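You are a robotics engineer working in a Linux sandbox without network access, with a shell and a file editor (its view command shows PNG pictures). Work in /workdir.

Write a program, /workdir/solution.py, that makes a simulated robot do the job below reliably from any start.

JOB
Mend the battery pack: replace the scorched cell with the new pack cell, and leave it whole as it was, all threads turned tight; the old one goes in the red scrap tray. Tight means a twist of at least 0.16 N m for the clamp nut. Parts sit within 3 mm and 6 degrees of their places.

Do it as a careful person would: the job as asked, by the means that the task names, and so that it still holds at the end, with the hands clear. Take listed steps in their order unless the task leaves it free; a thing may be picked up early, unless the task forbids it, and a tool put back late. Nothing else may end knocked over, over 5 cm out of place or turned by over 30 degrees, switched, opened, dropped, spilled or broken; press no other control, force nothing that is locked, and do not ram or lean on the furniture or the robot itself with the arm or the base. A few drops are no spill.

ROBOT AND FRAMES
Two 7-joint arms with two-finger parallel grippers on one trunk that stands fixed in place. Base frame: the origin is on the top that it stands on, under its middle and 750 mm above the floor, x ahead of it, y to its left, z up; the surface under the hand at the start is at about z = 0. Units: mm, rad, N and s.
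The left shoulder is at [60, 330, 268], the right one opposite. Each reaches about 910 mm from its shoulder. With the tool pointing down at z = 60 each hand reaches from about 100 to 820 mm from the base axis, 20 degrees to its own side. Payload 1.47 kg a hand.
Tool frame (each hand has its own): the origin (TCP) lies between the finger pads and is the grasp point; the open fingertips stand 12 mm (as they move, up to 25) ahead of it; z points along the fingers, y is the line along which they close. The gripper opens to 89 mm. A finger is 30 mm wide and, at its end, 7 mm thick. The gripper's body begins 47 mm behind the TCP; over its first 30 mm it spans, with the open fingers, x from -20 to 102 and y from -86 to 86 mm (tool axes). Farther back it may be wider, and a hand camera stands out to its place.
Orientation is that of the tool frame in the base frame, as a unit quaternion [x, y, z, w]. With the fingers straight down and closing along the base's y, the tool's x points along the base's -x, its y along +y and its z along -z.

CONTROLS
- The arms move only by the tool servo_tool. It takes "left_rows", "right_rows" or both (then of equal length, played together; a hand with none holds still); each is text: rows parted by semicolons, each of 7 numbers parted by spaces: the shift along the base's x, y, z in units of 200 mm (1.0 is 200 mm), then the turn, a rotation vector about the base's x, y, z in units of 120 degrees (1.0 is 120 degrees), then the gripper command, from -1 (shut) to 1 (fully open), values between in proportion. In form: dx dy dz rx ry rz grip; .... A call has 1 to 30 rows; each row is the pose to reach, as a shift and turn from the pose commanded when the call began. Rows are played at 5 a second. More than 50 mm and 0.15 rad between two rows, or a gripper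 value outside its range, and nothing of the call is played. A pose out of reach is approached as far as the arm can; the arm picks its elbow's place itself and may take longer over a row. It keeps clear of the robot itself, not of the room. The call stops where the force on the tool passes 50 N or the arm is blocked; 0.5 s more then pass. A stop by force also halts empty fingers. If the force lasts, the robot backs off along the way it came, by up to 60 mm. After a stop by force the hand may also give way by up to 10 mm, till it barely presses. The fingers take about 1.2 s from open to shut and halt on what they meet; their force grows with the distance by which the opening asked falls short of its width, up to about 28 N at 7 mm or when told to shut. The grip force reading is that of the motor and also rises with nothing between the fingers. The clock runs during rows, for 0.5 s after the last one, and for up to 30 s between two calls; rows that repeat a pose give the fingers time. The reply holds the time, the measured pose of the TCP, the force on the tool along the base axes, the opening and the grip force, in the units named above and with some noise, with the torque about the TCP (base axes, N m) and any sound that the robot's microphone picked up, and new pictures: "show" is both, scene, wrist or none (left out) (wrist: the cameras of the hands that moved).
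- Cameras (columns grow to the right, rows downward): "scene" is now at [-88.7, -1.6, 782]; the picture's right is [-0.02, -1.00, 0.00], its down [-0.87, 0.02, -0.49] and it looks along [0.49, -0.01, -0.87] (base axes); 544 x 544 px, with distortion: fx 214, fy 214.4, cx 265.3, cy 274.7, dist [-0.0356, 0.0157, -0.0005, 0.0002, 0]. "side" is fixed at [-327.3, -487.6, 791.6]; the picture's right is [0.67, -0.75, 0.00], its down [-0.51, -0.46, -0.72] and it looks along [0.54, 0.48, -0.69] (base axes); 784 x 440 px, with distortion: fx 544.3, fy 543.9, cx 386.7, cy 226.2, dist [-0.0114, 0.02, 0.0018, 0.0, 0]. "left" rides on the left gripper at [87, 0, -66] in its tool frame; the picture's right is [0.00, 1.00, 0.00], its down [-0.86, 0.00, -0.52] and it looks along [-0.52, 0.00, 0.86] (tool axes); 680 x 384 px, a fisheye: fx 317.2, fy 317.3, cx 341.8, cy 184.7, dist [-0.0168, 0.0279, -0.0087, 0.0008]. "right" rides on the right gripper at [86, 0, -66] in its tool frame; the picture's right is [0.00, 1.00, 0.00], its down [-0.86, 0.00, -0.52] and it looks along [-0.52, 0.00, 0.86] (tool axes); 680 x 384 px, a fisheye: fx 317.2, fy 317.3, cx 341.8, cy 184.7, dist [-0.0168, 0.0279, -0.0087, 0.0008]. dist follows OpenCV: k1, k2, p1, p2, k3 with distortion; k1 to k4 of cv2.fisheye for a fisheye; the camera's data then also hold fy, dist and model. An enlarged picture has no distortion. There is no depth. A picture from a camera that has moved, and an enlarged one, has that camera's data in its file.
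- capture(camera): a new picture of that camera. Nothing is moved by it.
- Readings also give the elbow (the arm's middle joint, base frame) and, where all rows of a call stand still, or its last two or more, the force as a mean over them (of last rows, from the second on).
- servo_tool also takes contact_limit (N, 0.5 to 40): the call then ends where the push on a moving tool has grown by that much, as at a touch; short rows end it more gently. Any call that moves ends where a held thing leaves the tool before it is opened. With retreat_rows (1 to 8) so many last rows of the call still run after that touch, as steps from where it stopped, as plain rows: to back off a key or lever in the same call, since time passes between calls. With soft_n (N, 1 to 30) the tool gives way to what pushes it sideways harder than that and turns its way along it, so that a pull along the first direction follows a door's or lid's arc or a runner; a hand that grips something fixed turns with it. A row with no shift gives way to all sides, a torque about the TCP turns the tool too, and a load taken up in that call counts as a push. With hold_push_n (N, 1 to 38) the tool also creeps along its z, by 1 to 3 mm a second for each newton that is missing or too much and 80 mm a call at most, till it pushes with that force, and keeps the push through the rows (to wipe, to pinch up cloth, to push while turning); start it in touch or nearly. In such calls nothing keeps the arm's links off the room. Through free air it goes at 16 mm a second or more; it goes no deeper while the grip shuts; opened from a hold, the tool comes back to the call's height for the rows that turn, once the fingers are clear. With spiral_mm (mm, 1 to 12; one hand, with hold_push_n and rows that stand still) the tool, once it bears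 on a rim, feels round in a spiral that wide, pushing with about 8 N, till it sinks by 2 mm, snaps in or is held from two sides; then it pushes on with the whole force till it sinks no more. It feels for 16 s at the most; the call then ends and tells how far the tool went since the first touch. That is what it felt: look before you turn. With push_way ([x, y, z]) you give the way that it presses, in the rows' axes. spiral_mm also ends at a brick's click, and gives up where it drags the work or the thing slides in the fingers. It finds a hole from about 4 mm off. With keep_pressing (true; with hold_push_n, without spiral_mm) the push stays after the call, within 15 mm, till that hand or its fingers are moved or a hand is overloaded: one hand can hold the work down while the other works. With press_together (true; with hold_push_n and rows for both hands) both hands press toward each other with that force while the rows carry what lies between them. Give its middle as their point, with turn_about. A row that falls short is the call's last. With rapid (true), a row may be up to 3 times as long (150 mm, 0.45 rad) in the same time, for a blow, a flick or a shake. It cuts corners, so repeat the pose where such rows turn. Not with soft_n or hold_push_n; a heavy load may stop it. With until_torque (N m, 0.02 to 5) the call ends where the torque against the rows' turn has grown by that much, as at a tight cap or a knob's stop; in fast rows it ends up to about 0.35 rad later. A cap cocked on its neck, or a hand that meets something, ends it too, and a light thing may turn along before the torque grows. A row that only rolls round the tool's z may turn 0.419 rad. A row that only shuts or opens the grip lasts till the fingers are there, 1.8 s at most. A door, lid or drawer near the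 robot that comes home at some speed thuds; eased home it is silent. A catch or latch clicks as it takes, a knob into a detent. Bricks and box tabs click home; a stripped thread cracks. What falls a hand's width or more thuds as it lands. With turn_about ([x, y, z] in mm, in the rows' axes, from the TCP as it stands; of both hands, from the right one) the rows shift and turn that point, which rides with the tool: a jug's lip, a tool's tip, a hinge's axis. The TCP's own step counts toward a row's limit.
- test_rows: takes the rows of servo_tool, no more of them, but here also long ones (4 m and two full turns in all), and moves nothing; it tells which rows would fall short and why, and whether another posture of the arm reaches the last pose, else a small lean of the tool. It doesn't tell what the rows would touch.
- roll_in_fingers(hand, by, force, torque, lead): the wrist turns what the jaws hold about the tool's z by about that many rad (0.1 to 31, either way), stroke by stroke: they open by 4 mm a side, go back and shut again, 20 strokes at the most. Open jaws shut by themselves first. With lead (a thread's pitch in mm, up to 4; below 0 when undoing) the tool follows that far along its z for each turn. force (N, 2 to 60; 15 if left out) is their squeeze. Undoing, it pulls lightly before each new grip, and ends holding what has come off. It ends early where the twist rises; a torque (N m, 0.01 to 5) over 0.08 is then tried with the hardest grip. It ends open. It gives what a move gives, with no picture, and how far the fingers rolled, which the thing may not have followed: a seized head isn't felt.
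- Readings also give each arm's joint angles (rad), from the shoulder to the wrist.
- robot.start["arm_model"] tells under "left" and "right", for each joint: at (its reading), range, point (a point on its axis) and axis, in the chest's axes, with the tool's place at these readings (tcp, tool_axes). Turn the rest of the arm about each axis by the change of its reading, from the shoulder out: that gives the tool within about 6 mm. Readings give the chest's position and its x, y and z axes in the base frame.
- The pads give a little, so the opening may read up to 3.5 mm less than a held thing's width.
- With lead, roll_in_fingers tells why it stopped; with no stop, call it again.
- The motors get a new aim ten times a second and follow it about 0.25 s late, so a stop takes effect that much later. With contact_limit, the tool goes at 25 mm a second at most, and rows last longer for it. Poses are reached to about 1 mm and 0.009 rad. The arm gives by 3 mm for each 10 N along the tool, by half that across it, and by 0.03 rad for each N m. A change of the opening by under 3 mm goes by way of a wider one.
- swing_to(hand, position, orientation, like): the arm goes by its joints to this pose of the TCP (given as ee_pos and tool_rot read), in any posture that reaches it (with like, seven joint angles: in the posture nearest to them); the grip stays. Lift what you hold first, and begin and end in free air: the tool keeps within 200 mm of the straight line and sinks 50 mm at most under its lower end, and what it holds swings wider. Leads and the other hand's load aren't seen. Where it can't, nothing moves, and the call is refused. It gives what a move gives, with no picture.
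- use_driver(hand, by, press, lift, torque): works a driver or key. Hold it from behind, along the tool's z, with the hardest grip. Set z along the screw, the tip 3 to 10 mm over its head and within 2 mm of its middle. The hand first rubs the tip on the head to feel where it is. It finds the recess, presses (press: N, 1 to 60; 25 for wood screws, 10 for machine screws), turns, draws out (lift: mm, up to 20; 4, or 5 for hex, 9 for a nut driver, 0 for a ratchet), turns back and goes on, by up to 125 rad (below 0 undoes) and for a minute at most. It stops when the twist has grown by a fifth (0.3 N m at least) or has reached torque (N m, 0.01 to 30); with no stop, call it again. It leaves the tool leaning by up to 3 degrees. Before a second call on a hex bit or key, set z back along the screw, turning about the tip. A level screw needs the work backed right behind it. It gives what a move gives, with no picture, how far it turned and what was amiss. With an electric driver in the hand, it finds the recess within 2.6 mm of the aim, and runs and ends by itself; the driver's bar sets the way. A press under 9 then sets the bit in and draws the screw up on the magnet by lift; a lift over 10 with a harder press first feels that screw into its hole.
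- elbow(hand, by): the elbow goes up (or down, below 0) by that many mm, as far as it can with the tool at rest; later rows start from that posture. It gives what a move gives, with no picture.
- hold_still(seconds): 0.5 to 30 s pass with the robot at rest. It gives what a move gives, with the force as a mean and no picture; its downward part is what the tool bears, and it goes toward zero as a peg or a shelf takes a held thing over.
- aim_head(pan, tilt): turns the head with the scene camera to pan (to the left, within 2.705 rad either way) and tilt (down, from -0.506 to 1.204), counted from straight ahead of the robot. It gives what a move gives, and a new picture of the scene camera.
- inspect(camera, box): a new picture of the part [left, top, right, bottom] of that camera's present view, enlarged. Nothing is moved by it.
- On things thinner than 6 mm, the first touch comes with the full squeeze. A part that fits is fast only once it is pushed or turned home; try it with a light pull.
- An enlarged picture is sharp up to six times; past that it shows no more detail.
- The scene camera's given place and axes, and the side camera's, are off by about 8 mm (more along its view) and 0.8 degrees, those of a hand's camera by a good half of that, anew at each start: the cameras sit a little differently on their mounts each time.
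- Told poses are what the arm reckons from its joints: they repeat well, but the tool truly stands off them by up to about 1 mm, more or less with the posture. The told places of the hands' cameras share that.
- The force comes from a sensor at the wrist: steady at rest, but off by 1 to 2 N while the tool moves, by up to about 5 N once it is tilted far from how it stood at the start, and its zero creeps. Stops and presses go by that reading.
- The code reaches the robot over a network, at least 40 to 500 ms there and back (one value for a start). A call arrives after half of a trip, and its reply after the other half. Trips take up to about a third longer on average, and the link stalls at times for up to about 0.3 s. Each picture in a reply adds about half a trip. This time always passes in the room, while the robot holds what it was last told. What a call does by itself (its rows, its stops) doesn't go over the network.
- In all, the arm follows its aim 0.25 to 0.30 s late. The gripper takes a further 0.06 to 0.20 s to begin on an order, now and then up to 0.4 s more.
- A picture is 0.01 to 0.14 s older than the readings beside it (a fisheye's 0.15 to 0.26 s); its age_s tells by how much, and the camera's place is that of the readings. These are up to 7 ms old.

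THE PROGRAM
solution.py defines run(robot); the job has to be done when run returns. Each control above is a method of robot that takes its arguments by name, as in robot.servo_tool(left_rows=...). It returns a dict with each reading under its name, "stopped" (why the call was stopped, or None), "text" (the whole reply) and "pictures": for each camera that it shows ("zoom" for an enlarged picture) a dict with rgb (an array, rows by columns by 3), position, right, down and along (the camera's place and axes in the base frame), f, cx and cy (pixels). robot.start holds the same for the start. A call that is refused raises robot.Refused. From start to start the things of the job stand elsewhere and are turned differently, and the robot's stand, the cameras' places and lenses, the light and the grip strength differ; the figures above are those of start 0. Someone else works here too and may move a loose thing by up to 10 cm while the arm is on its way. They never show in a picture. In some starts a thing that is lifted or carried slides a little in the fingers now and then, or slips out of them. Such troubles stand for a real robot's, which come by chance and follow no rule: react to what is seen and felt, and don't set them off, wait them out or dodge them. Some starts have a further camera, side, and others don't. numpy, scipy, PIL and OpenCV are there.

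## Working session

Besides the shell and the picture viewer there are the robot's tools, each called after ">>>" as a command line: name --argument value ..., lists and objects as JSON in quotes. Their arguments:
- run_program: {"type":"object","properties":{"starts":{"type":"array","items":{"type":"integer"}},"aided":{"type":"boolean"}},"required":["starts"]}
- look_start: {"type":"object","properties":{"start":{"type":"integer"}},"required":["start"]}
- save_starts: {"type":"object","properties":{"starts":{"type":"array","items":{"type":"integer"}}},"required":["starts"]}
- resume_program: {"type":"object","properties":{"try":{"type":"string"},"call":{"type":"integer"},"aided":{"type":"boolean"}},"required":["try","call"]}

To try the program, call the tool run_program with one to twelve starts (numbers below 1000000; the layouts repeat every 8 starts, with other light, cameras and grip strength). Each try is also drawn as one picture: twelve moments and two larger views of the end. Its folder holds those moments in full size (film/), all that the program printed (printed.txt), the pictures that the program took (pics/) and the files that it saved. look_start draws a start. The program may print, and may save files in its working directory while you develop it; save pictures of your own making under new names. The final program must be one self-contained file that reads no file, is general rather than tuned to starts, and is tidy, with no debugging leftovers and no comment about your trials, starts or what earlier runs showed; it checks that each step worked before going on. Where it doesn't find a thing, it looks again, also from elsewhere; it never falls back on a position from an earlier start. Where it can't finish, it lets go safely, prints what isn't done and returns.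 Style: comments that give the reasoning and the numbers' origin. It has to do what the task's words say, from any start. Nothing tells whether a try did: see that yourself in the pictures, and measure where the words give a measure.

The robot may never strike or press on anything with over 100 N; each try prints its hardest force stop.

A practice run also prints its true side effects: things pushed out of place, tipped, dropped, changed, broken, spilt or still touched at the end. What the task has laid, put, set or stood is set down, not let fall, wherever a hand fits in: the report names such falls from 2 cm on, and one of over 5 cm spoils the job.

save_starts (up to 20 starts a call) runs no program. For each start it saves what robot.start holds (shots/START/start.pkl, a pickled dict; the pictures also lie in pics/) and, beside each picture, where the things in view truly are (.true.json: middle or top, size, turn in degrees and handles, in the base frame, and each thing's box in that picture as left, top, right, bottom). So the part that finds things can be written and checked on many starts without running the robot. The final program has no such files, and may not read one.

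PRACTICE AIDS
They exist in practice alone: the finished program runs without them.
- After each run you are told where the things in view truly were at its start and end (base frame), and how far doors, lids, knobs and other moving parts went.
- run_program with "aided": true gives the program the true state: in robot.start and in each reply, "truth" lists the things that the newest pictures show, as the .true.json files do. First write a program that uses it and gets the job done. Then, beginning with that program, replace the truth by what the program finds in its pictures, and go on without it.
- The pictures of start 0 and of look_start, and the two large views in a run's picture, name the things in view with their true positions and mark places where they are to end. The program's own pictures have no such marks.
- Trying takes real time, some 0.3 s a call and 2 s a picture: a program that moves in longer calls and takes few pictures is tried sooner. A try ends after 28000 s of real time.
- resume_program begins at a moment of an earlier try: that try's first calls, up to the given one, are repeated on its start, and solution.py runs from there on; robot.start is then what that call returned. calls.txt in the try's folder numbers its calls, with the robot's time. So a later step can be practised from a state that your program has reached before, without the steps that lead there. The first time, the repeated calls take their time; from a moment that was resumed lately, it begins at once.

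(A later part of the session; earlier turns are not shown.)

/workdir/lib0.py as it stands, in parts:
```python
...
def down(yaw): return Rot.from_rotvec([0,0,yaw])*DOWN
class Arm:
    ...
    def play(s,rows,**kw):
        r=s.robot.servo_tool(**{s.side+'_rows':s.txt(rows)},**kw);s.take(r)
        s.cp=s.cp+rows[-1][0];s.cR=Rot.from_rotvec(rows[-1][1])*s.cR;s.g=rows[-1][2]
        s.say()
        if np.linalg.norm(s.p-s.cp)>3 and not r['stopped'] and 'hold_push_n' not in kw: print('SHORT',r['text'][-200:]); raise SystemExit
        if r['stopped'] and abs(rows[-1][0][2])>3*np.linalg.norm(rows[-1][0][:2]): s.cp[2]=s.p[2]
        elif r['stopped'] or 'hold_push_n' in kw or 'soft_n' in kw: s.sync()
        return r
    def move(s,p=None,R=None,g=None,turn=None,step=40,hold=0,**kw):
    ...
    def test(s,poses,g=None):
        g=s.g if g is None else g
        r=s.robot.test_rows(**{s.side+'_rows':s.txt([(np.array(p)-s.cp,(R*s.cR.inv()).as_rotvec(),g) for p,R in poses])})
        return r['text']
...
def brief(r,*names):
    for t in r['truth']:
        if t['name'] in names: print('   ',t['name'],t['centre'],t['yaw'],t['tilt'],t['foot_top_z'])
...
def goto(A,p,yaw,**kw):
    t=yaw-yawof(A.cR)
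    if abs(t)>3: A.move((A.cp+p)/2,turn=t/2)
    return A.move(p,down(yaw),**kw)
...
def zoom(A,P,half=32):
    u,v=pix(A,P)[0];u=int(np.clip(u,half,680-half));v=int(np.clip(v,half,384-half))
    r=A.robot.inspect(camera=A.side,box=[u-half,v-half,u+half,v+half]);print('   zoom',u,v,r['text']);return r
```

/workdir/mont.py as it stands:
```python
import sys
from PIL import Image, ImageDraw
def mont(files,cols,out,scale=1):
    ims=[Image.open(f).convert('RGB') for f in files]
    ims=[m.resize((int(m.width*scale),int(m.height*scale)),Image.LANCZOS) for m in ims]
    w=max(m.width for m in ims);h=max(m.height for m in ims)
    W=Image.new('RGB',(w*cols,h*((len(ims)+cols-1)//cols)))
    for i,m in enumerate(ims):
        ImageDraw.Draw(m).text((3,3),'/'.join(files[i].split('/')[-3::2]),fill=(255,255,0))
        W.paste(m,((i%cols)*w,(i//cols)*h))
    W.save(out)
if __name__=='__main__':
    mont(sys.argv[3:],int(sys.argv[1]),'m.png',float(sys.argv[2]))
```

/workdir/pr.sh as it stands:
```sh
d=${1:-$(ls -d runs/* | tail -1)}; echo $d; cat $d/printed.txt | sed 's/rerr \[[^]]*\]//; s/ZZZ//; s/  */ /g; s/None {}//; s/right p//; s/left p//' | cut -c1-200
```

View /workdir/m.png

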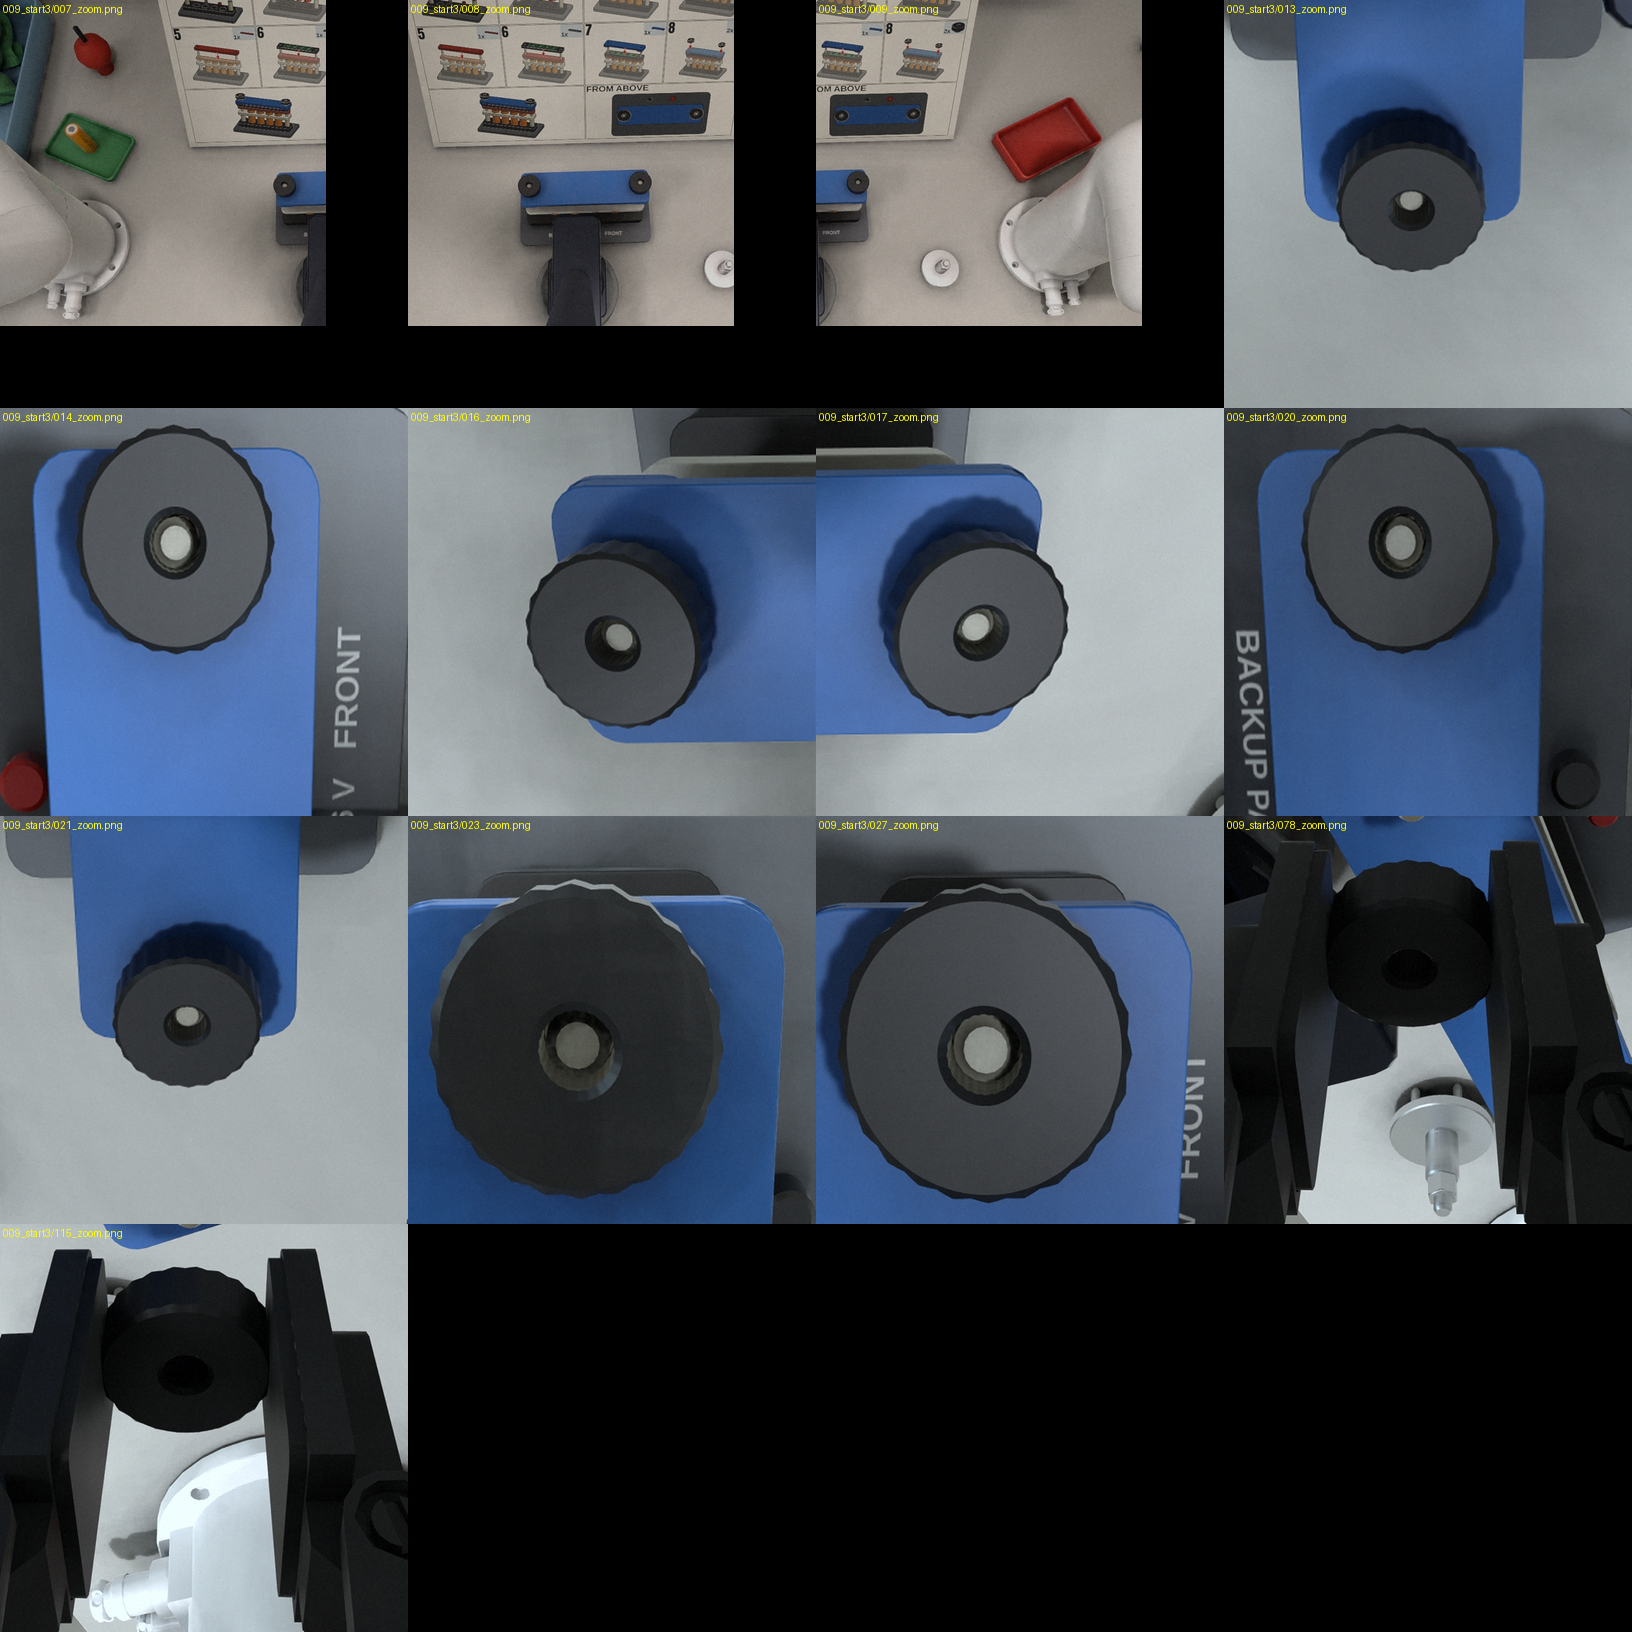

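```bash
cd /workdir; cat > e.py <<'E'
def run(robot):
    L=Arm(robot,'left');robot.start['pictures']=robot.capture(camera='left')['pictures']
    C=np.array([108.5,-9.5,0]);Y=rad(91);U=np.array([np.cos(Y),np.sin(Y),0])
    goto(L,C+190*Z,Y)
    spots=[]
    for cands in ([(172,-178,98),(172,-174,100)],[(120,-174,98),(123,-174,100),(125,-172,103),(125,-170,106)]):
        for x,y,a in cands:
            t=L.test([([x,y,170],down(rad(a))),([x,y,24],down(rad(a)))],50);print(x,y,a,t)
            if 'every' in t: break
        spots.append((np.array([x,y,0]),rad(a)))
    for name,w,tip,k,h in [('pack lid',40,98,0,0),('protection board',34,90,0,10),('pressure pad',26,82,1,0),('copper bus bar',18,76,1,8)]:
        r=goto(L,C+190*Z,Y,g=w+7,hold=2,show='wrist')
        robot.inspect(camera='left',box=[210,0,470,260])
        r=L.move(C+(tip+24.7)*Z,step=5,contact_limit=3)
        if r['stopped']: return
        L.move(g=0,hold=2)
        L.move(L.cp+Z*3,hold=3,step=2)
        r=L.move(C+Z*152,step=5,hold=2,show='wrist',contact_limit=5);brief(r,name,'battery pack base')
        robot.inspect(camera='left',box=[190,0,490,384])
        P,a=spots[k]
        L.move(P+Z*160,down(a));L.move(P+Z*(35+h));r=L.move(P+Z*(20+h),contact_limit=3,step=2)
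        L.move(g=w+8);r=L.move(P+Z*100,hold=2,show='wrist');brief(r,name)
        robot.inspect(camera='left',box=[210,0,470,260])
        L.move(P+Z*170)
    r=goto(L,C+190*Z,Y,g=25,hold=2,show='wrist')
    robot.inspect(camera='left',box=[210,0,470,260])
    c=C-13*U
    r=L.move(c+Z*90.5,step=5,contact_limit=3,show='wrist')
    robot.inspect(camera='side',box=[280,150,480,320])
    L.move(g=0,hold=2)
    for i in range(3): L.move(L.cp+Z*1,hold=3,step=2)
    r=L.move(c+Z*210,step=5,hold=2,show='wrist',contact_limit=4);brief(r,'scorched cell','cell spacer','battery pack base')
    robot.inspect(camera='left',box=[190,0,490,384])
    robot.inspect(camera='side',box=[280,150,480,320])
    robot.inspect(camera='scene',box=[230,240,350,340])
    print('\n'*3+' '*2000)
E
cat lib0.py e.py > solution.py; sed -i 's/s\/ZZZ\/\/;/s\/ q \\[[^]]*\\]\/\/;/' pr.sh
```

```text
(no output)
```

>>> resume_program --try "009_start3" --call 96 --aided true

```text
start 3: the program ran to its end; ended at 342 s after 72 calls; force stops 0; side effects: pack dead cell is still touched; picture: runs/010_start3/film.png
truly, at the start (base frame, mm): battery pack base middle [108.0, -10.0, 59.0], turned -89.0 degrees; pack cell middle [107.0, 29.0, 42.0], turned -89.0 degrees; pack cell middle [108.0, 3.0, 42.0], turned -89.0 degrees; pack cell middle [201.0, 337.0, 37.0], turned -112.0 degrees; pack cell middle [109.0, -49.0, 42.0], turned -89.0 degrees; cell spacer middle [108.0, -10.0, 60.0], turned -89.0 degrees; copper bus bar middle [108.0, -10.0, 78.0], turned -89.0 degrees; pressure pad middle [108.0, -10.0, 85.0], turned -89.0 degrees; protection board middle [108.0, -10.0, 94.0], turned -89.0 degrees; pack lid middle [108.0, -10.0, 102.0], turned -89.0 degrees; clamp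 nut middle [106.0, 54.0, 114.0], turned -89.0 degrees; clamp nut middle [110.0, -74.0, 114.0], turned -89.0 degrees; scorched cell middle [108.0, -23.0, 42.0], turned -89.0 degrees; red scrap tray top [204.0, -347.0, 4.0], turned -64.0 degrees; folded t-shirt middle [540.0, 98.0, 31.0], turned 1.0 degrees; leaflet middle [301.0, -9.0, 133.0], turned -89.0 degrees
truly, at the end (base frame, mm): battery pack base middle [108.0, -10.0, 59.0], turned -89.0 degrees; pack cell middle [108.0, 29.0, 43.0], turned -89.0 degrees; pack cell middle [108.0, 3.0, 43.0], turned -89.0 degrees; pack cell middle [201.0, 337.0, 37.0], turned -112.0 degrees; pack cell middle [109.0, -48.0, 43.0], turned -89.0 degrees; cell spacer middle [108.0, -9.0, 60.0], turned -89.0 degrees; copper bus bar middle [119.0, -174.0, 11.0], turned -82.0 degrees; pressure pad middle [120.0, -174.0, 4.0], turned -82.0 degrees; protection board middle [172.0, -178.0, 16.0], turned -83.0 degrees; pack lid middle [172.0, -177.0, 5.0], turned -82.0 degrees; clamp nut middle [20.0, -96.0, 8.0], turned 106.0 degrees; clamp nut middle [-25.0, -115.0, 8.0], turned 113.0 degrees; scorched cell middle [108.0, -22.0, 162.0], turned -89.0 degrees; red scrap tray top [204.0, -347.0, 4.0], turned -64.0 degrees; leaflet middle [301.0, -9.0, 133.0], turned -89.0 degrees; output flange middle [28.0, -185.0, 25.0], turned -102.0 degrees
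-0.11] f [ 0.34 -0.36 -0.14] tq [0.06 0.06 0.  ] w 18.4 gf 27.7 q [ 0.37 -0.29  1.09  2.62  0.41  0.7  -0.43]  
70 394  t 341.1 left p [108.4 -22.2 210. ] err [-0.33  0.3   0.  ] rerr [-0.08  0.24 -0.11] f [ 0.19 -0.31 -0.46] tq [ 0.02  0.03 -0.01] w 18.4 gf 27.9 q [ 0.5  -0.56  0.83  2.44  0.45  1.14 -0.51]  
    battery pack base [108.0, -10.0, 59.0] -89.0 0 [0.0, 118.0]
    cell spacer [108.0, -9.0, 60.0] -89.0 0 [56.0, 64.0]
    scorched cell [108.0, -23.0, 162.0] -89.0 0 [129.0, 194.0]
```

```bash
cd /workdir; d=$(ls -d runs/* | tail -1); sh pr.sh | sed 's/err \[[^]]*\]//' | cut -c1-150; tail -1 $d/calls.txt;  python3 mont.py 5 0.5 $(ls $d/pics/*zoom.png)
```

```text
runs/010_start3
3 278 t 230.1  [106.9 -8.9 189.9]  f [-0.1 -0.2 -0.2] tq [ 0.03 -0.01 0. ] w 39.6 gf 0.2 
172 -178 98 every row is in reach
120 -174 98 every row is in reach
6 281 t 231.9  [106.9 -9.2 189.9]  f [ 0.05 -0.31 -0.09] tq [0.05 0. 0. ] w 46.4 gf 0.1 
8 285 t 235.8  [107.8 -9.5 122.4]  f [-0.1 -0.1 -0.3] tq [ 0.01 -0.02 0. ] w 46.4 gf 0.1 
9 287 t 237.7  [107.8 -9.6 122.6]  f [ 1.49 -0.36 0. ] tq [ 0.04 -0.08 -0.06] w 40.0 gf 27.6 
10 290 t 239.4  [108.1 -9.4 125.1]  f [ 0.41 -0.54 -0.68] tq [ 0.03 -0.01 -0.02] w 40.0 gf 27.2 
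11 293 t 241.7  [107.8 -9. 151.7]  f [ 0.14 0.03 -0.52] tq [0. 0.01 0. ] w 40.0 gf 27.0 
 battery pack base [109.0, -10.0, 59.0] -89.0 0 [0.0, 118.0]
 pack lid [108.0, -9.0, 131.0] -89.0 0 [126.0, 136.0]
13 296 t 243.7  [ 170.9 -178.2 159.3]  f [-0.8 -0.4 -0.5] tq [ 0.02 -0.08 -0.01] w 40.0 gf 26.8 
14 297 t 245.2  [ 171.3 -177.6 35.1]  f [ 0.1 -0.1 -0.4] tq [0. 0.01 0. ] w 40.0 gf 27.2 
15 300 t 247.4  [ 171.3 -178.2 25.7]  f [-0.1 0.3 -0.2] tq [-0.06 -0.04 0. ] w 40.0 gf 27.2 stopped in row 8 (left hand): the force on the tool change
16 300 t 248.5  [ 170.9 -177.4 25.8]  f [ 0.07 0.01 -0.01] tq [-0.02 0.01 -0.01] w 47.6 gf 0.0 
17 302 t 250.0  [ 170.7 -177.7 100. ]  f [-0.13 0.04 0.41] tq [-0.01 0.02 0. ] w 47.6 gf 0.0 
 pack lid [171.0, -177.0, 5.0] -82.0 0 [0.0, 10.0]
19 304 t 251.4  [ 170.8 -177.4 169.8]  f [ 0.2 -0.2 -0.1] tq [ 0.03 0.03 -0.01] w 47.6 gf 0.0 
20 306 t 253.5  [107.4 -9.2 190.2]  f [-0.21 0.66 -0.12] tq [ 0.05 0.05 -0.01] w 40.8 gf 0.0 
22 309 t 257.8  [107.9 -9. 114.8]  f [ 0.1 -0.3 0. ] tq [0.04 0. 0. ] w 40.8 gf 0.0 
23 311 t 259.5  [108.2 -9. 114.9]  f [ 1.19 -0.1 0.07] tq [-0.02 -0.01 -0.09] w 34.0 gf 27.9 
24 314 t 261.2  [108. -9.3 117.5]  f [ 2.65 -0.27 -1.13] tq [-0.01 -0.04 -0.08] w 34.0 gf 27.7 
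25 319 t 263.7  [107.5 -8.9 151.8]  f [ 0.36 -0.13 -0.35] tq [0.02 0.09 0. ] w 34.0 gf 27.9 
 battery pack base [108.0, -10.0, 59.0] -89.0 0 [0.0, 118.0]
 protection board [107.0, -9.0, 132.0] -89.0 0 [125.0, 138.0]
27 321 t 265.7  [ 171.5 -177.6 159.9]  f [ 0.1 -0.4 -0.4] tq [0.04 0.02 0. ] w 34.0 gf 27.9 
28 322 t 267.0  [ 171. -178.3 45.4]  f [-0.2 -0.7 0. ] tq [ 0.11 -0.04 0. ] w 34.0 gf 27.9 
29 324 t 269.2  [ 171.3 -178.1 35.8]  f [-0.3 -0.6 0.9] tq [ 0. -0.01 0. ] w 34.0 gf 28.1 stopped in row 8 (left hand): the force on the tool changed 
30 325 t 270.3  [ 171.4 -177.9 35.8]  f [ 0.01 -0.28 0.11] tq [0.01 0.01 0. ] w 42.0 gf 0.0 
31 327 t 271.8  [ 171.2 -177.6 100.1]  f [0.09 0.29 0.04] tq [-0.03 0.03 -0.01] w 42.0 gf 0.1 
 protection board [171.0, -178.0, 16.0] -82.0 0 [10.0, 21.0]
33 329 t 273.4  [ 171.5 -177.7 170.2]  f [ 0. -0.4 0.2] tq [0.05 0. 0. ] w 42.0 gf 0.2 
34 331 t 275.5  [107.7 -9.4 189.7]  f [-0.26 0.35 0.05] tq [ 0. -0.02 0. ] w 32.8 gf 0.0 
36 334 t 279.9  [107.7 -9.4 106.7]  f [ 0. 0.1 -0.5] tq [-0.03 -0.01 0. ] w 32.8 gf 0.1 
37 336 t 281.9  [107.9 -9.3 106.5]  f [ 0.69 -0.36 -0.01] tq [ 0.04 -0.01 -0.02] w 26.0 gf 27.5 
38 339 t 283.6  [108.1 -9.2 109.4]  f [ 0.22 -0.33 -0.55] tq [0.03 0. 0. ] w 26.0 gf 27.7 
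39 342 t 286.4  [107.7 -9.2 151.8]  f [ 0.37 -0.2 -0.49] tq [0.02 0.07 0. ] w 26.0 gf 28.0 
 battery pack base [108.0, -10.0, 59.0] -89.0 0 [0.0, 118.0]
 pressure pad [108.0, -9.0, 130.0] -89.0 0 [126.0, 134.0]
41 345 t 289.3  [ 118.2 -172.7 160.8]  f [ 0.3 -0.4 -0.5] tq [0.05 0.04 0. ] w 26.0 gf 28.0 
42 348 t 291.5  [ 119.3 -173.9 35.7]  f [ 0. -0.1 -1. ] tq [0.01 0. 0. ] w 26.0 gf 28.0 
43 349 t 293.7  [ 119.6 -174.1 25.4]  f [ 0. -0.3 0.4] tq [-0.04 0.02 -0.01] w 26.0 gf 28.4 stopped in row 7 (left hand): the force on the tool change
44 350 t 294.9  [ 119.6 -174.1 25.4]  f [ 0.02 -0.06 0.25] tq [ 0.01 0. -0.01] w 34.0 gf 0.1 
45 352 t 296.5  [ 119. -173.9 100.2]  f [ 0.13 -0.3 0.39] tq [0.07 0.02 0. ] w 34.0 gf 0.1 
 pressure pad [120.0, -174.0, 4.0] -82.0 0 [0.0, 8.0]
47 353 t 297.9  [ 119.9 -173.7 169.8]  f [ 0.4 -0.1 -0.8] tq [ 0.03 0.03 -0.01] w 34.0 gf 0.0 
48 355 t 300.0  [107.5 -9.3 190.5]  f [ 0. 0.11 -0.01] tq [ 0.05 -0.01 -0.01] w 24.8 gf 0.1 
50 359 t 304.6  [108.1 -9.4 100.6]  f [-0.2 -0.5 -0.1] tq [ 0.06 -0.04 0. ] w 24.8 gf 0.1 
51 361 t 306.6  [108.2 -9.4 100.7]  f [ 0.39 -0.49 -0.16] tq [ 0.04 0.01 -0.01] w 18.0 gf 27.6 
52 363 t 308.2  [108. -9.1 103.3]  f [ 0.58 -0.57 -1.42] tq [ 0.04 0.03 -0.02] w 18.0 gf 27.5 
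53 367 t 311.3  [108.1 -9.5 152.4]  f [ 0.05 -0.24 -1.26] tq [ 0.03 0.02 -0.01] w 18.0 gf 28.0 
 battery pack base [108.0, -10.0, 59.0] -89.0 0 [0.0, 118.0]
 copper bus bar [108.0, -10.0, 130.0] -89.0 0 [127.0, 133.0]
55 370 t 313.5  [ 119.3 -173.9 159.8]  f [-0.2 -0.4 -1.4] tq [ 0.06 -0.03 0. ] w 18.0 gf 27.9 
56 371 t 314.8  [ 119. -173.5 43.2]  f [ 0.3 -0.2 -1.4] tq [0.02 0.06 0. ] w 18.0 gf 28.4 
57 372 t 316.9  [ 119.5 -173.5 34. ]  f [-0.1 -0.2 -0.2] tq [-0.09 0.01 -0.01] w 18.0 gf 28.0 stopped in row 7 (left hand): the force on the tool chan
58 373 t 318.2  [ 119.5 -173.5 33.9]  f [ 0.2 -0.15 0.12] tq [0.04 0.02 0. ] w 25.6 gf 0.0 
59 375 t 319.7  [ 118.9 -173.5 100. ]  f [0.19 0.34 0.42] tq [-0.02 0.04 0. ] w 25.6 gf 0.0 
 copper bus bar [119.0, -174.0, 11.0] -82.0 0 [8.0, 14.0]
61 376 t 321.1  [ 119.3 -173.7 170.2]  f [ 0. 0.1 -0.2] tq [-0.02 -0.01 -0.01] w 25.6 gf 0.0 
62 379 t 323.2  [107.8 -9.8 190. ]  f [-0.04 0.67 -0.05] tq [-0.05 -0.02 0. ] w 25.6 gf 0.1 
64 383 t 328.6  [108.3 -22.5 90.6]  f [ 0. -0.2 0.2] tq [0.03 0.01 0. ] w 25.6 gf 0.0 
66 386 t 330.7  [108.3 -22.4 90.5]  f [ 0.06 -0.16 0.2 ] tq [0.02 0.02 0. ] w 18.4 gf 28.5 
67 387 t 332.2  [108.2 -22.5 91.4]  f [0.11 0. 0.01] tq [ 0. 0.02 -0.01] w 18.4 gf 27.1 
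68 388 t 333.7  [108.3 -22.3 92.3]  f [ 0.25 -0.26 -0.15] tq [0.05 0.03 0. ] w 18.4 gf 28.2 
69 389 t 335.2  [108.4 -22.6 93.1]  f [ 0.34 -0.36 -0.14] tq [0.06 0.06 0. ] w 18.4 gf 27.7 
70 394 t 341.1  [108.4 -22.2 210. ]  f [ 0.19 -0.31 -0.46] tq [ 0.02 0.03 -0.01] w 18.4 gf 27.9 
 battery pack base [108.0, -10.0, 59.0] -89.0 0 [0.0, 118.0]
 cell spacer [108.0, -9.0, 60.0] -89.0 0 [56.0, 64.0]
 scorched cell [108.0, -23.0, 162.0] -89.0 0 [129.0, 194.0]



 
168 341.8 s inspect
```

View /workdir/m.png

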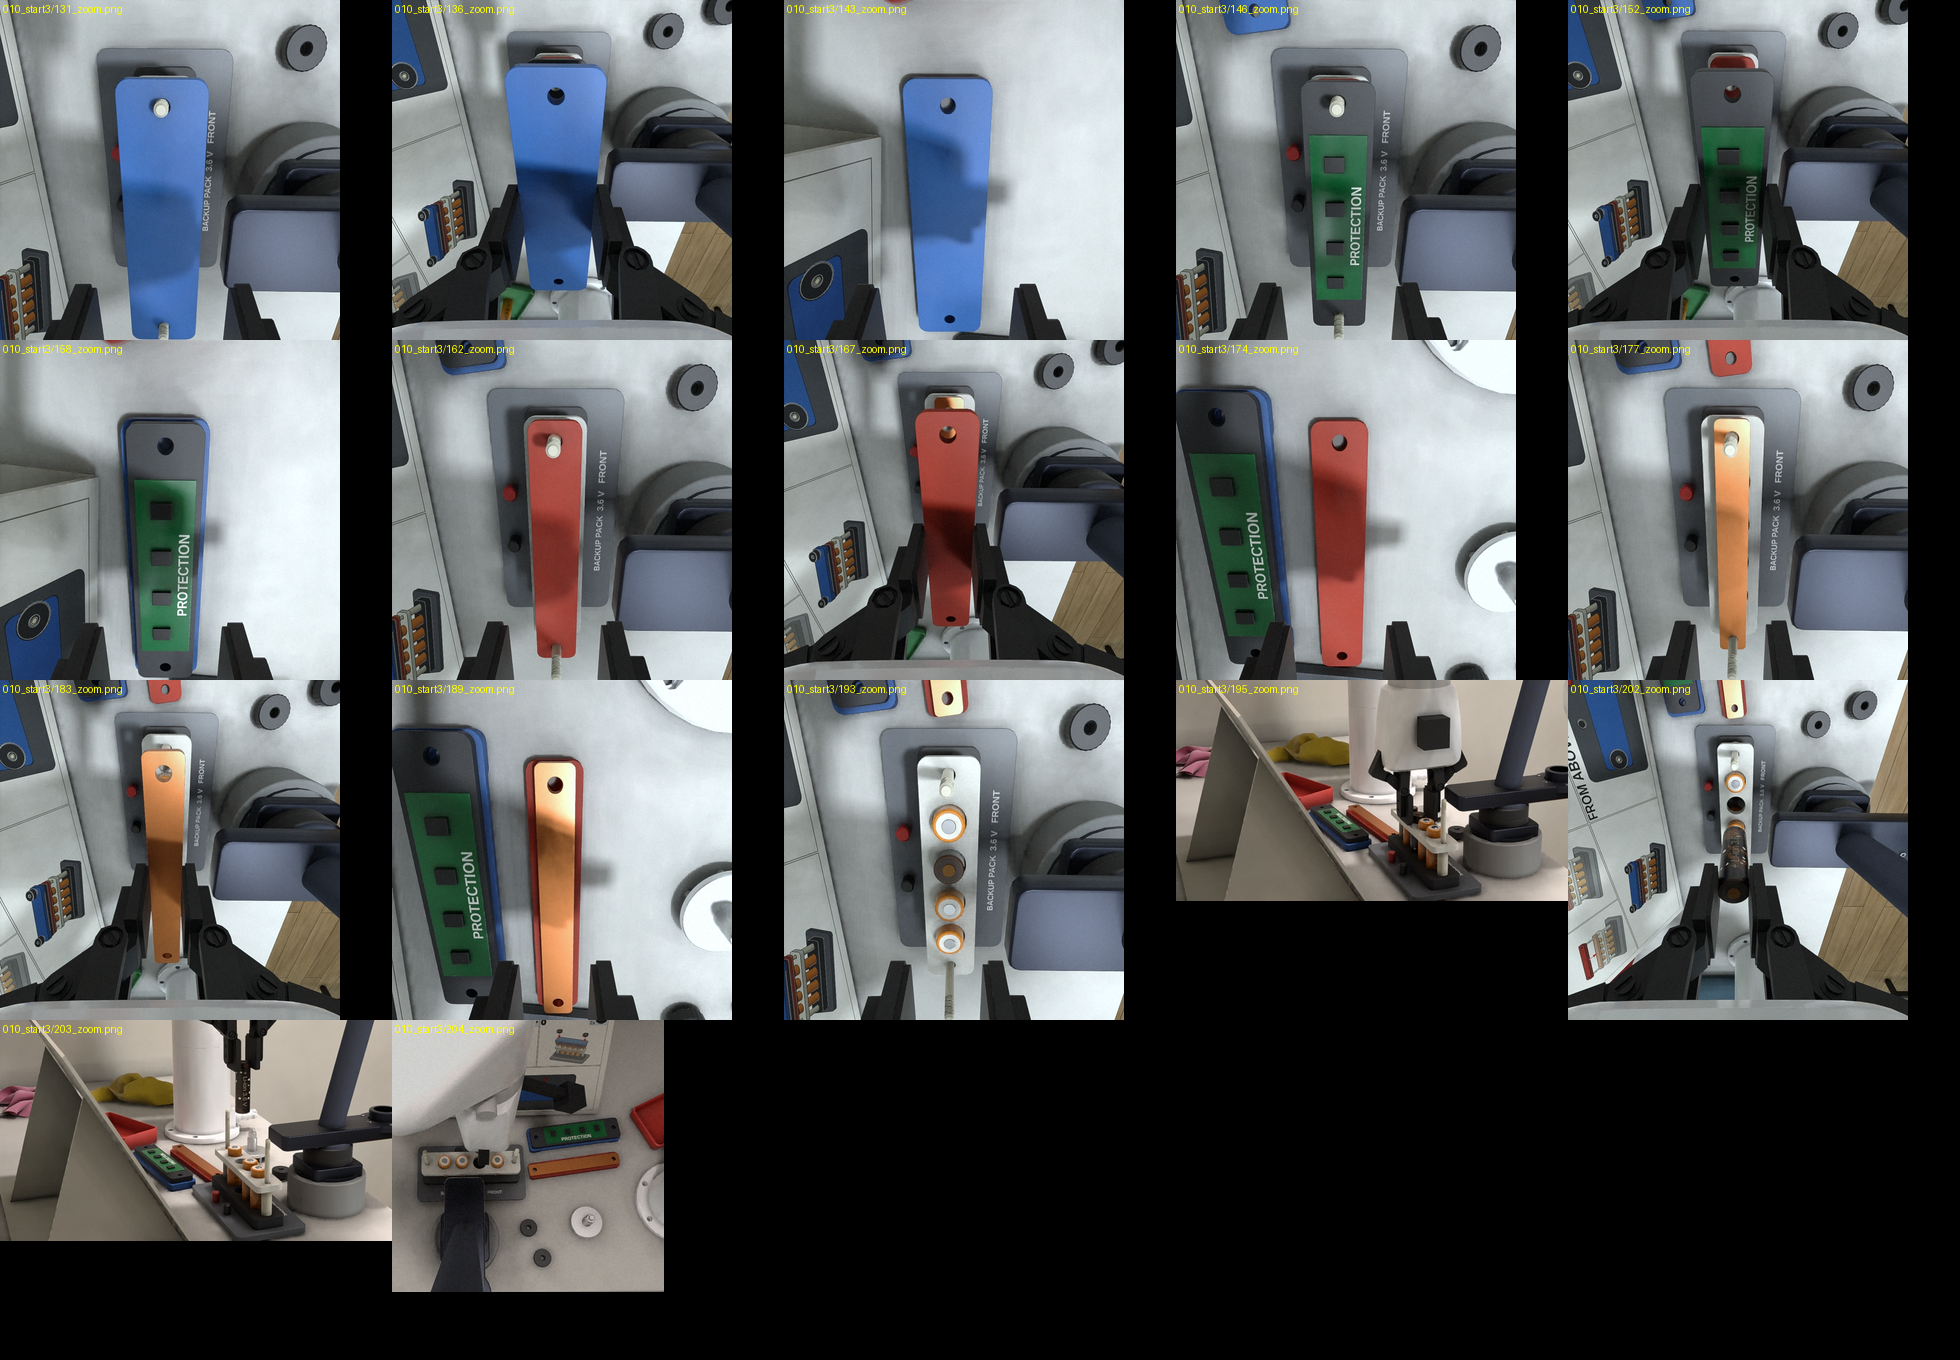

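```bash
cd /workdir; cat > e.py <<'E'
def run(robot):
    L=Arm(robot,'left');robot.start['pictures']=robot.capture(camera='left')['pictures']
    C=np.array([108.2,-9.4,0]);Y=rad(91);U=np.array([np.cos(Y),np.sin(Y),0])
    T=np.array([210,-345,0])
    L.move([190,-150,210],down(rad(150)));L.move([215,-250,150]);L.move(T+Z*135,hold=2,show='wrist');L.move(T+Z*92);L.move(T+Z*75,contact_limit=2,step=1.5)
    L.move(g=32);r=L.move(T+Z*135,hold=2,show='wrist');brief(r,'scorched cell')
    L.move([215,-250,170]);L.move([180,-100,220]);L.move([200,200,230],down(rad(180)))
    N=np.array([201,337,0]);G=down(rad(180))*Rot.from_rotvec([0,rad(-15),0])
    L.move(N+Z*180,G,g=40,hold=2,show='wrist');zoom(L,N+Z*69,60)
    L.move(N+Z*120,G,g=40,hold=2,show='wrist');zoom(L,N+Z*69,60)
    off=-G.apply([0,0,25])
    L.move(N+Z*80+off);L.move(N+Z*57+off,contact_limit=3,step=5);L.move(g=0,hold=2)
    r=L.move(N+Z*190+off,step=10,hold=2,show='wrist');brief(r,'pack cell');robot.inspect(camera='left',box=[230,100,450,320])
    G=down(Y)*Rot.from_rotvec([0,rad(-15),0]);off=-G.apply([0,0,25]);c=C-13*U
    L.move([200,200,230]);L.move(c+Z*190+off,G);L.move(c+Z*(53+80)+off,hold=2);robot.inspect(camera='left',box=[230,100,450,320])
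    r=L.move(c+Z*70+off,step=2,contact_limit=3,show='wrist');brief(r,'pack cell')
    L.move(g=25);r=L.move(c+Z*165+off,show='wrist');brief(r,'pack cell')
    spots=[(np.array([171.5,-177.7,0]),rad(98)),(np.array([119.5,-173.7,0]),rad(98))]
    for name,w,tip,k,h in [('pack lid',40,98,0,0),('protection board',34,90,0,10),('pressure pad',26,82,1,0),('copper bus bar',18,76,1,8)][::-1]:
        P,a=spots[k]
        L.move(P+Z*170,down(a),g=w+9);L.move(P+Z*(45+h));L.move(P+Z*(25.7+h),contact_limit=3,step=4);L.move(g=0)
        L.move(P+Z*155,step=15);L.move(C+Z*155,down(Y));L.move(C+Z*147,hold=2)
        r=L.move(C+Z*(tip+22),step=2,contact_limit=4,show='wrist');brief(r,name,'battery pack base')
        if L.p[2]>tip+27: return
        L.move(g=w+6);L.move(C+Z*170)
    S=rad(270)
    for s,spot in ((1,[20,-96,0]),(-1,[-24.6,-115,0])):
        N=C+s*64*U
        goto(L,np.array([130,spot[1]-10,170]),rad(180),g=38);L.move(spot+Z*170);L.move(spot+Z*50);L.move(spot+Z*27.8,step=5);L.move(g=0);L.move(spot+Z*170);L.move([130,spot[1]-10,170])
        goto(L,N+Z*170,rad(250));L.move(N+Z*150);r=L.move(N+Z*135,step=1,contact_limit=2,show='wrist');brief(r,'clamp nut','battery pack base')
        for k in range(12):
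            if k: L.play([(0*Z,0*Z,34)]+[(Z*0,Z*S*i/12,34) for i in range(1,13)]);L.move(g=0)
            n=12 if k<6 else 28
            r=L.play([(-Z*0.75*i/n,-Z*S*i/n,0) for i in range(1,n+1)],until_torque=0.1,show='wrist')
            print([(t['centre'],t['yaw'],t['tilt']) for t in r['truth'] if t['name'] in('clamp nut','battery pack base') and t['centre'][2]>50])
            if r['stopped']: print(r['stopped']);break
        L.move(hold=3)
        if s==-1 or k<6: break
        for k in range(12):
            r=L.move(turn=-0.05,hold=3,show='wrist')
            print([(t['centre'],t['yaw'],t['tilt']) for t in r['truth'] if t['name'] in('clamp nut','battery pack base') and t['centre'][2]>50])
            if abs(L.t[2])>0.27: break
        L.move(g=36);L.move(N+Z*170)
    print('\n'*3+' '*2000)
E
cat lib0.py e.py > solution.py; tail -5 runs/010_start3/calls.txt
```

```text
164 335.2 s servo_tool
165 341.1 s servo_tool
166 341.3 s inspect
167 341.6 s inspect
168 341.8 s inspect
```

>>> resume_program --try "010_start3" --call 165 --aided true

```text
start 3: the program ran to its end; ended at 424 s after 46 calls; force stops 0; side effects: pack pad is still touched; picture: runs/011_start3/film.png
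truly, at the start (base frame, mm): battery pack base middle [108.0, -10.0, 59.0], turned -89.0 degrees; pack cell middle [107.0, 29.0, 42.0], turned -89.0 degrees; pack cell middle [108.0, 3.0, 42.0], turned -89.0 degrees; pack cell middle [201.0, 337.0, 37.0], turned -112.0 degrees; pack cell middle [109.0, -49.0, 42.0], turned -89.0 degrees; cell spacer middle [108.0, -10.0, 60.0], turned -89.0 degrees; copper bus bar middle [108.0, -10.0, 78.0], turned -89.0 degrees; pressure pad middle [108.0, -10.0, 85.0], turned -89.0 degrees; protection board middle [108.0, -10.0, 94.0], turned -89.0 degrees; pack lid middle [108.0, -10.0, 102.0], turned -89.0 degrees; clamp nut middle [106.0, 54.0, 114.0], turned -89.0 degrees; clamp nut middle [110.0, -74.0, 114.0], turned -89.0 degrees; scorched cell middle [108.0, -23.0, 42.0], turned -89.0 degrees; red scrap tray top [204.0, -347.0, 4.0], turned -64.0 degrees; folded t-shirt middle [540.0, 98.0, 31.0], turned 1.0 degrees; leaflet middle [301.0, -9.0, 133.0], turned -89.0 degrees
truly, at the end (base frame, mm): battery pack base middle [108.0, -10.0, 59.0], turned -89.0 degrees; pack cell middle [108.0, 29.0, 43.0], turned -89.0 degrees; pack cell middle [108.0, 3.0, 43.0], turned -89.0 degrees; pack cell middle [108.0, -23.0, 43.0], turned 159.0 degrees; pack cell middle [109.0, -48.0, 43.0], turned -89.0 degrees; cell spacer middle [108.0, -9.0, 60.0], turned -89.0 degrees; copper bus bar middle [108.0, -9.0, 78.0], turned -89.0 degrees; pressure pad middle [108.0, -10.0, 120.0], turned -89.0 degrees; protection board middle [172.0, -178.0, 16.0], turned -83.0 degrees; pack lid middle [172.0, -177.0, 5.0], turned -83.0 degrees; clamp nut middle [20.0, -96.0, 8.0], turned 106.0 degrees; clamp nut middle [-25.0, -115.0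, 8.0], turned 113.0 degrees; scorched cell middle [210.0, -345.0, 37.0], turned -30.0 degrees; red scrap tray top [204.0, -347.0, 4.0], turned -64.0 degrees; leaflet middle [301.0, -9.0, 133.0], turned -89.0 degrees; output flange middle [28.0, -185.0, 25.0], turned -102.0 degrees
1.3] err [0.  0.4 0.1] rerr [-0.41  0.08  0.21] f [ 0.02 -0.33 -0.07] tq [ 0.03 -0.01  0.  ] w 24.4 gf 0.0 q [ 0.54 -0.33  0.92  2.66  0.41  0.72 -0.43]  
39 154  t 408.8 left p [108.2  -8.9 170.2] err [0.  0.5 0.2] rerr [-0.24 -0.25  0.21] f [ 0.1 -0.6  0.3] tq [0.08 0.01 0.  ] w 24.4 gf 0.0 q [ 0.61 -0.51  0.78  2.56  0.42  0.99 -0.46]  
40 155  t 411.2 left p [ 119.2 -173.5  169.5] err [-0.3  0.2 -0.5] rerr [-0.06 -0.25  0.03] f [0.1 0.1 0.2] tq [-0.04  0.02  0.  ] w 34.4 gf 0.1 q [ 0.53  0.32  1.01  1.98 -0.33  1.01  0.26]  
41 156  t 413.5 left p [ 119.8 -173.8   45. ] err [ 0.3 -0.1  0. ] rerr [-0.06 -0.25  0.03] f [0.3 0.  0.1] tq [0.   0.04 0.  ] w 34.4 gf 0.0 q [ 0.7   0.56  0.79  2.06 -0.59  0.75  0.43]  
42 158  t 415.5 left p [ 119.7 -173.4   26.6] err [0.2 0.3 0.9] rerr [-0.06 -0.25  0.03] f [ 0.2 -0.3  0.1] tq [0.04 0.04 0.  ] w 34.4 gf 0.0 q [ 0.73  0.59  0.75  2.06 -0.63  0.72  0.45] stopped in row 5 (left hand): the force on the tool changed by as much as was as {'stopped in row 5 (left hand)': "the force on the tool changed by as much as was asked; the commanded pose now lies on the row's line, as far along as the tool got"}
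43 159  t 417.0 left p [ 119.7 -173.4   26.7] err [0.2 0.3 0.1] rerr [-0.06 -0.25  0.03] f [ 0.3  -0.19  0.26] tq [0.   0.08 0.  ] w 26.0 gf 28.2 q [ 0.73  0.59  0.75  2.06 -0.63  0.72  0.45]  
44 161  t 419.5 left p [ 119.4 -173.4  154.7] err [-0.1  0.3 -0.3] rerr [-0.06 -0.25  0.03] f [ 0.3 -0.1 -0.6] tq [0.01 0.04 0.  ] w 26.0 gf 28.1 q [ 0.56  0.34  0.96  2.   -0.34  0.97  0.27]  
45 162  t 421.2 left p [107.9  -8.7 154.9] err [-0.3  0.7 -0.1] rerr [-0.24 -0.08  0.13] f [ 0.5 -0.3 -0.5] tq [0.05 0.08 0.  ] w 26.0 gf 28.3 q [ 0.57 -0.5   0.83  2.59  0.45  0.95 -0.48]  
46 163  t 422.7 left p [107.9  -9.  146.7] err [-0.3  0.4 -0.3] rerr [-0.24 -0.25  0.13] f [ 0.4   0.04 -0.57] tq [-0.06  0.07  0.  ] w 26.0 gf 27.5 q [ 0.57 -0.48  0.85  2.6   0.45  0.92 -0.47]  
47 166  t 424.2 left p [108.2  -9.3 142.5] err [ 0.   0.1 38.5] rerr [-0.24 -0.08  0.13] f [0.1 0.6 0.1] tq [-0.01  0.08 -0.02] w 26.0 gf 28.3 q [ 0.56 -0.46  0.86  2.6   0.45  0.9  -0.47] stopped in row 4 (left hand): the force on the tool changed by as much as was as {'stopped in row 4 (left hand)': "the force on the tool changed by as much as was asked; the commanded pose now lies on the row's line, as far along as the tool got"}
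    battery pack base [108.0, -10.0, 59.0] -89.0 0 [0.0, 118.0]
    pressure pad [108.0, -10.0, 120.0] -89.0 0 [116.0, 124.0]
```

```bash
cd /workdir; d=$(ls -d runs/* | tail -1); sh pr.sh | sed 's/err \[[^]]*\]//; s/ gf [0-9.]*//; s/(left hand): the//' | cut -c1-150; tail -1 $d/calls.txt
```

```text
runs/011_start3
3 97 t 343.7  [ 190. -150.4 209.7]  f [ 0.2 -0.3 -0.1] tq [0.05 0.03 0. ] w 18.4 
4 98 t 345.0  [ 214.8 -250.4 149.9]  f [ 0.1 -0.5 -0.3] tq [ 0.04 0. -0.01] w 18.4 
5 100 t 346.7  [ 209.6 -344.8 134.7]  f [ 0.14 -0.81 -0.22] tq [ 0.05 0.03 -0.01] w 18.4 
6 101 t 347.9  [ 209.6 -345. 92.2]  f [ 0.2 -0.7 0.2] tq [0.08 0.05 0. ] w 18.4 
7 103 t 350.2  [ 209.9 -345.2 84.6]  f [ 0.5 -0.3 0.5] tq [ 0.06 0.04 -0.01] w 18.4 stopped in row 7  force on the tool changed by as much as was as {
8 104 t 351.5  [ 209.9 -345.2 84.5]  f [ 0.37 -0.35 0.4 ] tq [0.06 0.06 0. ] w 32.0 
9 105 t 353.0  [ 209.6 -344.3 134.9]  f [ 0.3 0.05 -0.13] tq [0.02 0.03 0. ] w 32.0 
 scorched cell [210.0, -345.0, 37.0] -30.0 0 [4.0, 69.0]
10 106 t 354.4  [ 214.2 -249.3 169.2]  f [ 0. 0. -0.5] tq [ 0.01 0.02 -0.01] w 32.0 
11 107 t 356.2  [ 180.1 -100. 218.9]  f [ 0.6 -0.2 0.3] tq [0.04 0.1 0. ] w 32.0 
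12 108 t 358.6  [198.9 199.9 229.2]  f [ 0.2 -0.6 0. ] tq [ 0.09 0.02 -0.01] w 32.0 
13 111 t 360.4  [200.4 337.2 179.7]  f [ 0.69 0.5 -0.24] tq [ 0.02 0.07 -0.01] w 40.0 
 zoom 342 113 5.22 times; it has an f, cx and cy of its own
15 113 t 362.3  [200.4 337. 120. ]  f [ 0.78 0.08 -0.61] tq [ 0.04 0.06 -0.02] w 40.0 
 zoom 342 189 5.51 times; it has an f, cx and cy of its own
17 115 t 363.6  [206.8 337. 104. ]  f [ 0.3 -0.1 0. ] tq [ 0.01 0.04 -0.01] w 40.0 
18 116 t 365.3  [207.1 337.1 80.5]  f [ 0.6 -0.1 0.2] tq [ 0.01 0.1 -0.01] w 40.0 
19 117 t 367.4  [207. 337.1 80.8]  f [ 0.5 -0.24 0.16] tq [ 0.07 0.08 -0.02] w 18.4 
20 121 t 371.3  [207.1 337. 213.8]  f [ 0.44 0. -0.05] tq [ 0. 0.08 -0.01] w 18.4 
 pack cell [108.0, 29.0, 43.0] -89.0 0 [10.0, 75.0]
 pack cell [108.0, 3.0, 43.0] -89.0 0 [10.0, 75.0]
 pack cell [201.0, 337.0, 170.0] -112.0 0 [137.0, 202.0]
 pack cell [109.0, -48.0, 43.0] -89.0 0 [10.0, 75.0]
22 123 t 373.1  [199.5 199.5 230.2]  f [ 0.3 -0.2 0. ] tq [ 0.02 0.02 -0.02] w 18.4 
23 126 t 376.2  [108.3 -29. 214.5]  f [ 0.4 0.1 -0.4] tq [0. 0.04 0. ] w 18.4 
24 127 t 377.7  [108. -28.6 157. ]  f [ 0.54 -0.21 -0.73] tq [-0.03 0.05 0. ] w 18.4 
26 131 t 381.9  [108.6 -29. 125.5]  f [ 0.3 -0.1 -0.3] tq [0.01 0.05 0.01] w 18.4 
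27 135 t 385.8  [108.2 -28.6 93.9]  f [ 0.5 0. -0.4] tq [-0.02 0.07 0.01] w 18.4 
 pack cell [108.0, 29.0, 43.0] -89.0 0 [10.0, 75.0]
 pack cell [108.0, 3.0, 43.0] -89.0 0 [10.0, 75.0]
 pack cell [108.0, -22.0, 50.0] 159.0 0 [17.0, 82.0]
 pack cell [109.0, -48.0, 43.0] -89.0 0 [10.0, 75.0]
28 136 t 387.5  [108.2 -28.6 94. ]  f [ 0.47 -0.08 -0.13] tq [0.01 0.08 0.02] w 25.2 
29 138 t 388.8  [108.1 -28.4 188.6]  f [ 0.4 0.2 -0.4] tq [-0.02 0.05 0.01] w 25.2 
 pack cell [108.0, 29.0, 43.0] -89.0 0 [10.0, 75.0]
 pack cell [108.0, 3.0, 43.0] -89.0 0 [10.0, 75.0]
 pack cell [108.0, -23.0, 43.0] 159.0 0 [10.0, 75.0]
 pack cell [109.0, -48.0, 43.0] -89.0 0 [10.0, 75.0]
30 139 t 390.4  [ 119. -173.7 169.9]  f [0.5 0. 0.2] tq [-0.02 0.07 -0.01] w 27.2 
31 139 t 391.7  [ 118.6 -173.8 52.7]  f [ 0.2 -0.6 0.3] tq [0.08 0.06 0. ] w 27.2 
32 140 t 393.4  [ 119.7 -173.7 33.6]  f [ 0.4 -0.4 0.5] tq [0.05 0.06 0. ] w 27.2 
33 142 t 394.9  [ 119.6 -173.7 33.7]  f [ 0.33 -0.37 0.5 ] tq [ 0.07 0.08 -0.01] w 18.0 
34 144 t 397.4  [ 119.2 -173.6 155.3]  f [ 0. -0.4 -1.6] tq [0.05 0. 0. ] w 18.0 
35 145 t 399.1  [108.3 -8.7 155.3]  f [-0.1 -0.2 -1.8] tq [ 0.03 -0.03 0. ] w 18.0 
36 146 t 400.4  [107.9 -8.8 147.3]  f [ 0.31 -0.14 -1.23] tq [0.01 0.05 0. ] w 18.0 
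37 152 t 406.1  [108.1 -9. 101.2]  f [ 0.2 -0.3 -1.3] tq [0.03 0.02 0. ] w 18.0 stopped in row 25  force on the tool changed by as much as was a {'sto
 battery pack base [108.0, -10.0, 59.0] -89.0 0 [0.0, 118.0]
 copper bus bar [108.0, -9.0, 78.0] -89.0 0 [75.0, 82.0]
38 153 t 407.5  [108.2 -9. 101.3]  f [ 0.02 -0.33 -0.07] tq [ 0.03 -0.01 0. ] w 24.4 
39 154 t 408.8  [108.2 -8.9 170.2]  f [ 0.1 -0.6 0.3] tq [0.08 0.01 0. ] w 24.4 
40 155 t 411.2  [ 119.2 -173.5 169.5]  f [0.1 0.1 0.2] tq [-0.04 0.02 0. ] w 34.4 
41 156 t 413.5  [ 119.8 -173.8 45. ]  f [0.3 0. 0.1] tq [0. 0.04 0. ] w 34.4 
42 158 t 415.5  [ 119.7 -173.4 26.6]  f [ 0.2 -0.3 0.1] tq [0.04 0.04 0. ] w 34.4 stopped in row 5  force on the tool changed by as much as was as {'s
43 159 t 417.0  [ 119.7 -173.4 26.7]  f [ 0.3 -0.19 0.26] tq [0. 0.08 0. ] w 26.0 
44 161 t 419.5  [ 119.4 -173.4 154.7]  f [ 0.3 -0.1 -0.6] tq [0.01 0.04 0. ] w 26.0 
45 162 t 421.2  [107.9 -8.7 154.9]  f [ 0.5 -0.3 -0.5] tq [0.05 0.08 0. ] w 26.0 
46 163 t 422.7  [107.9 -9. 146.7]  f [ 0.4 0.04 -0.57] tq [-0.06 0.07 0. ] w 26.0 
47 166 t 424.2  [108.2 -9.3 142.5]  f [0.1 0.6 0.1] tq [-0.01 0.08 -0.02] w 26.0 stopped in row 4  force on the tool changed by as much as was as {'st
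 battery pack base [108.0, -10.0, 59.0] -89.0 0 [0.0, 118.0]
 pressure pad [108.0, -10.0, 120.0] -89.0 0 [116.0, 124.0]
211 424.2 s servo_tool
```

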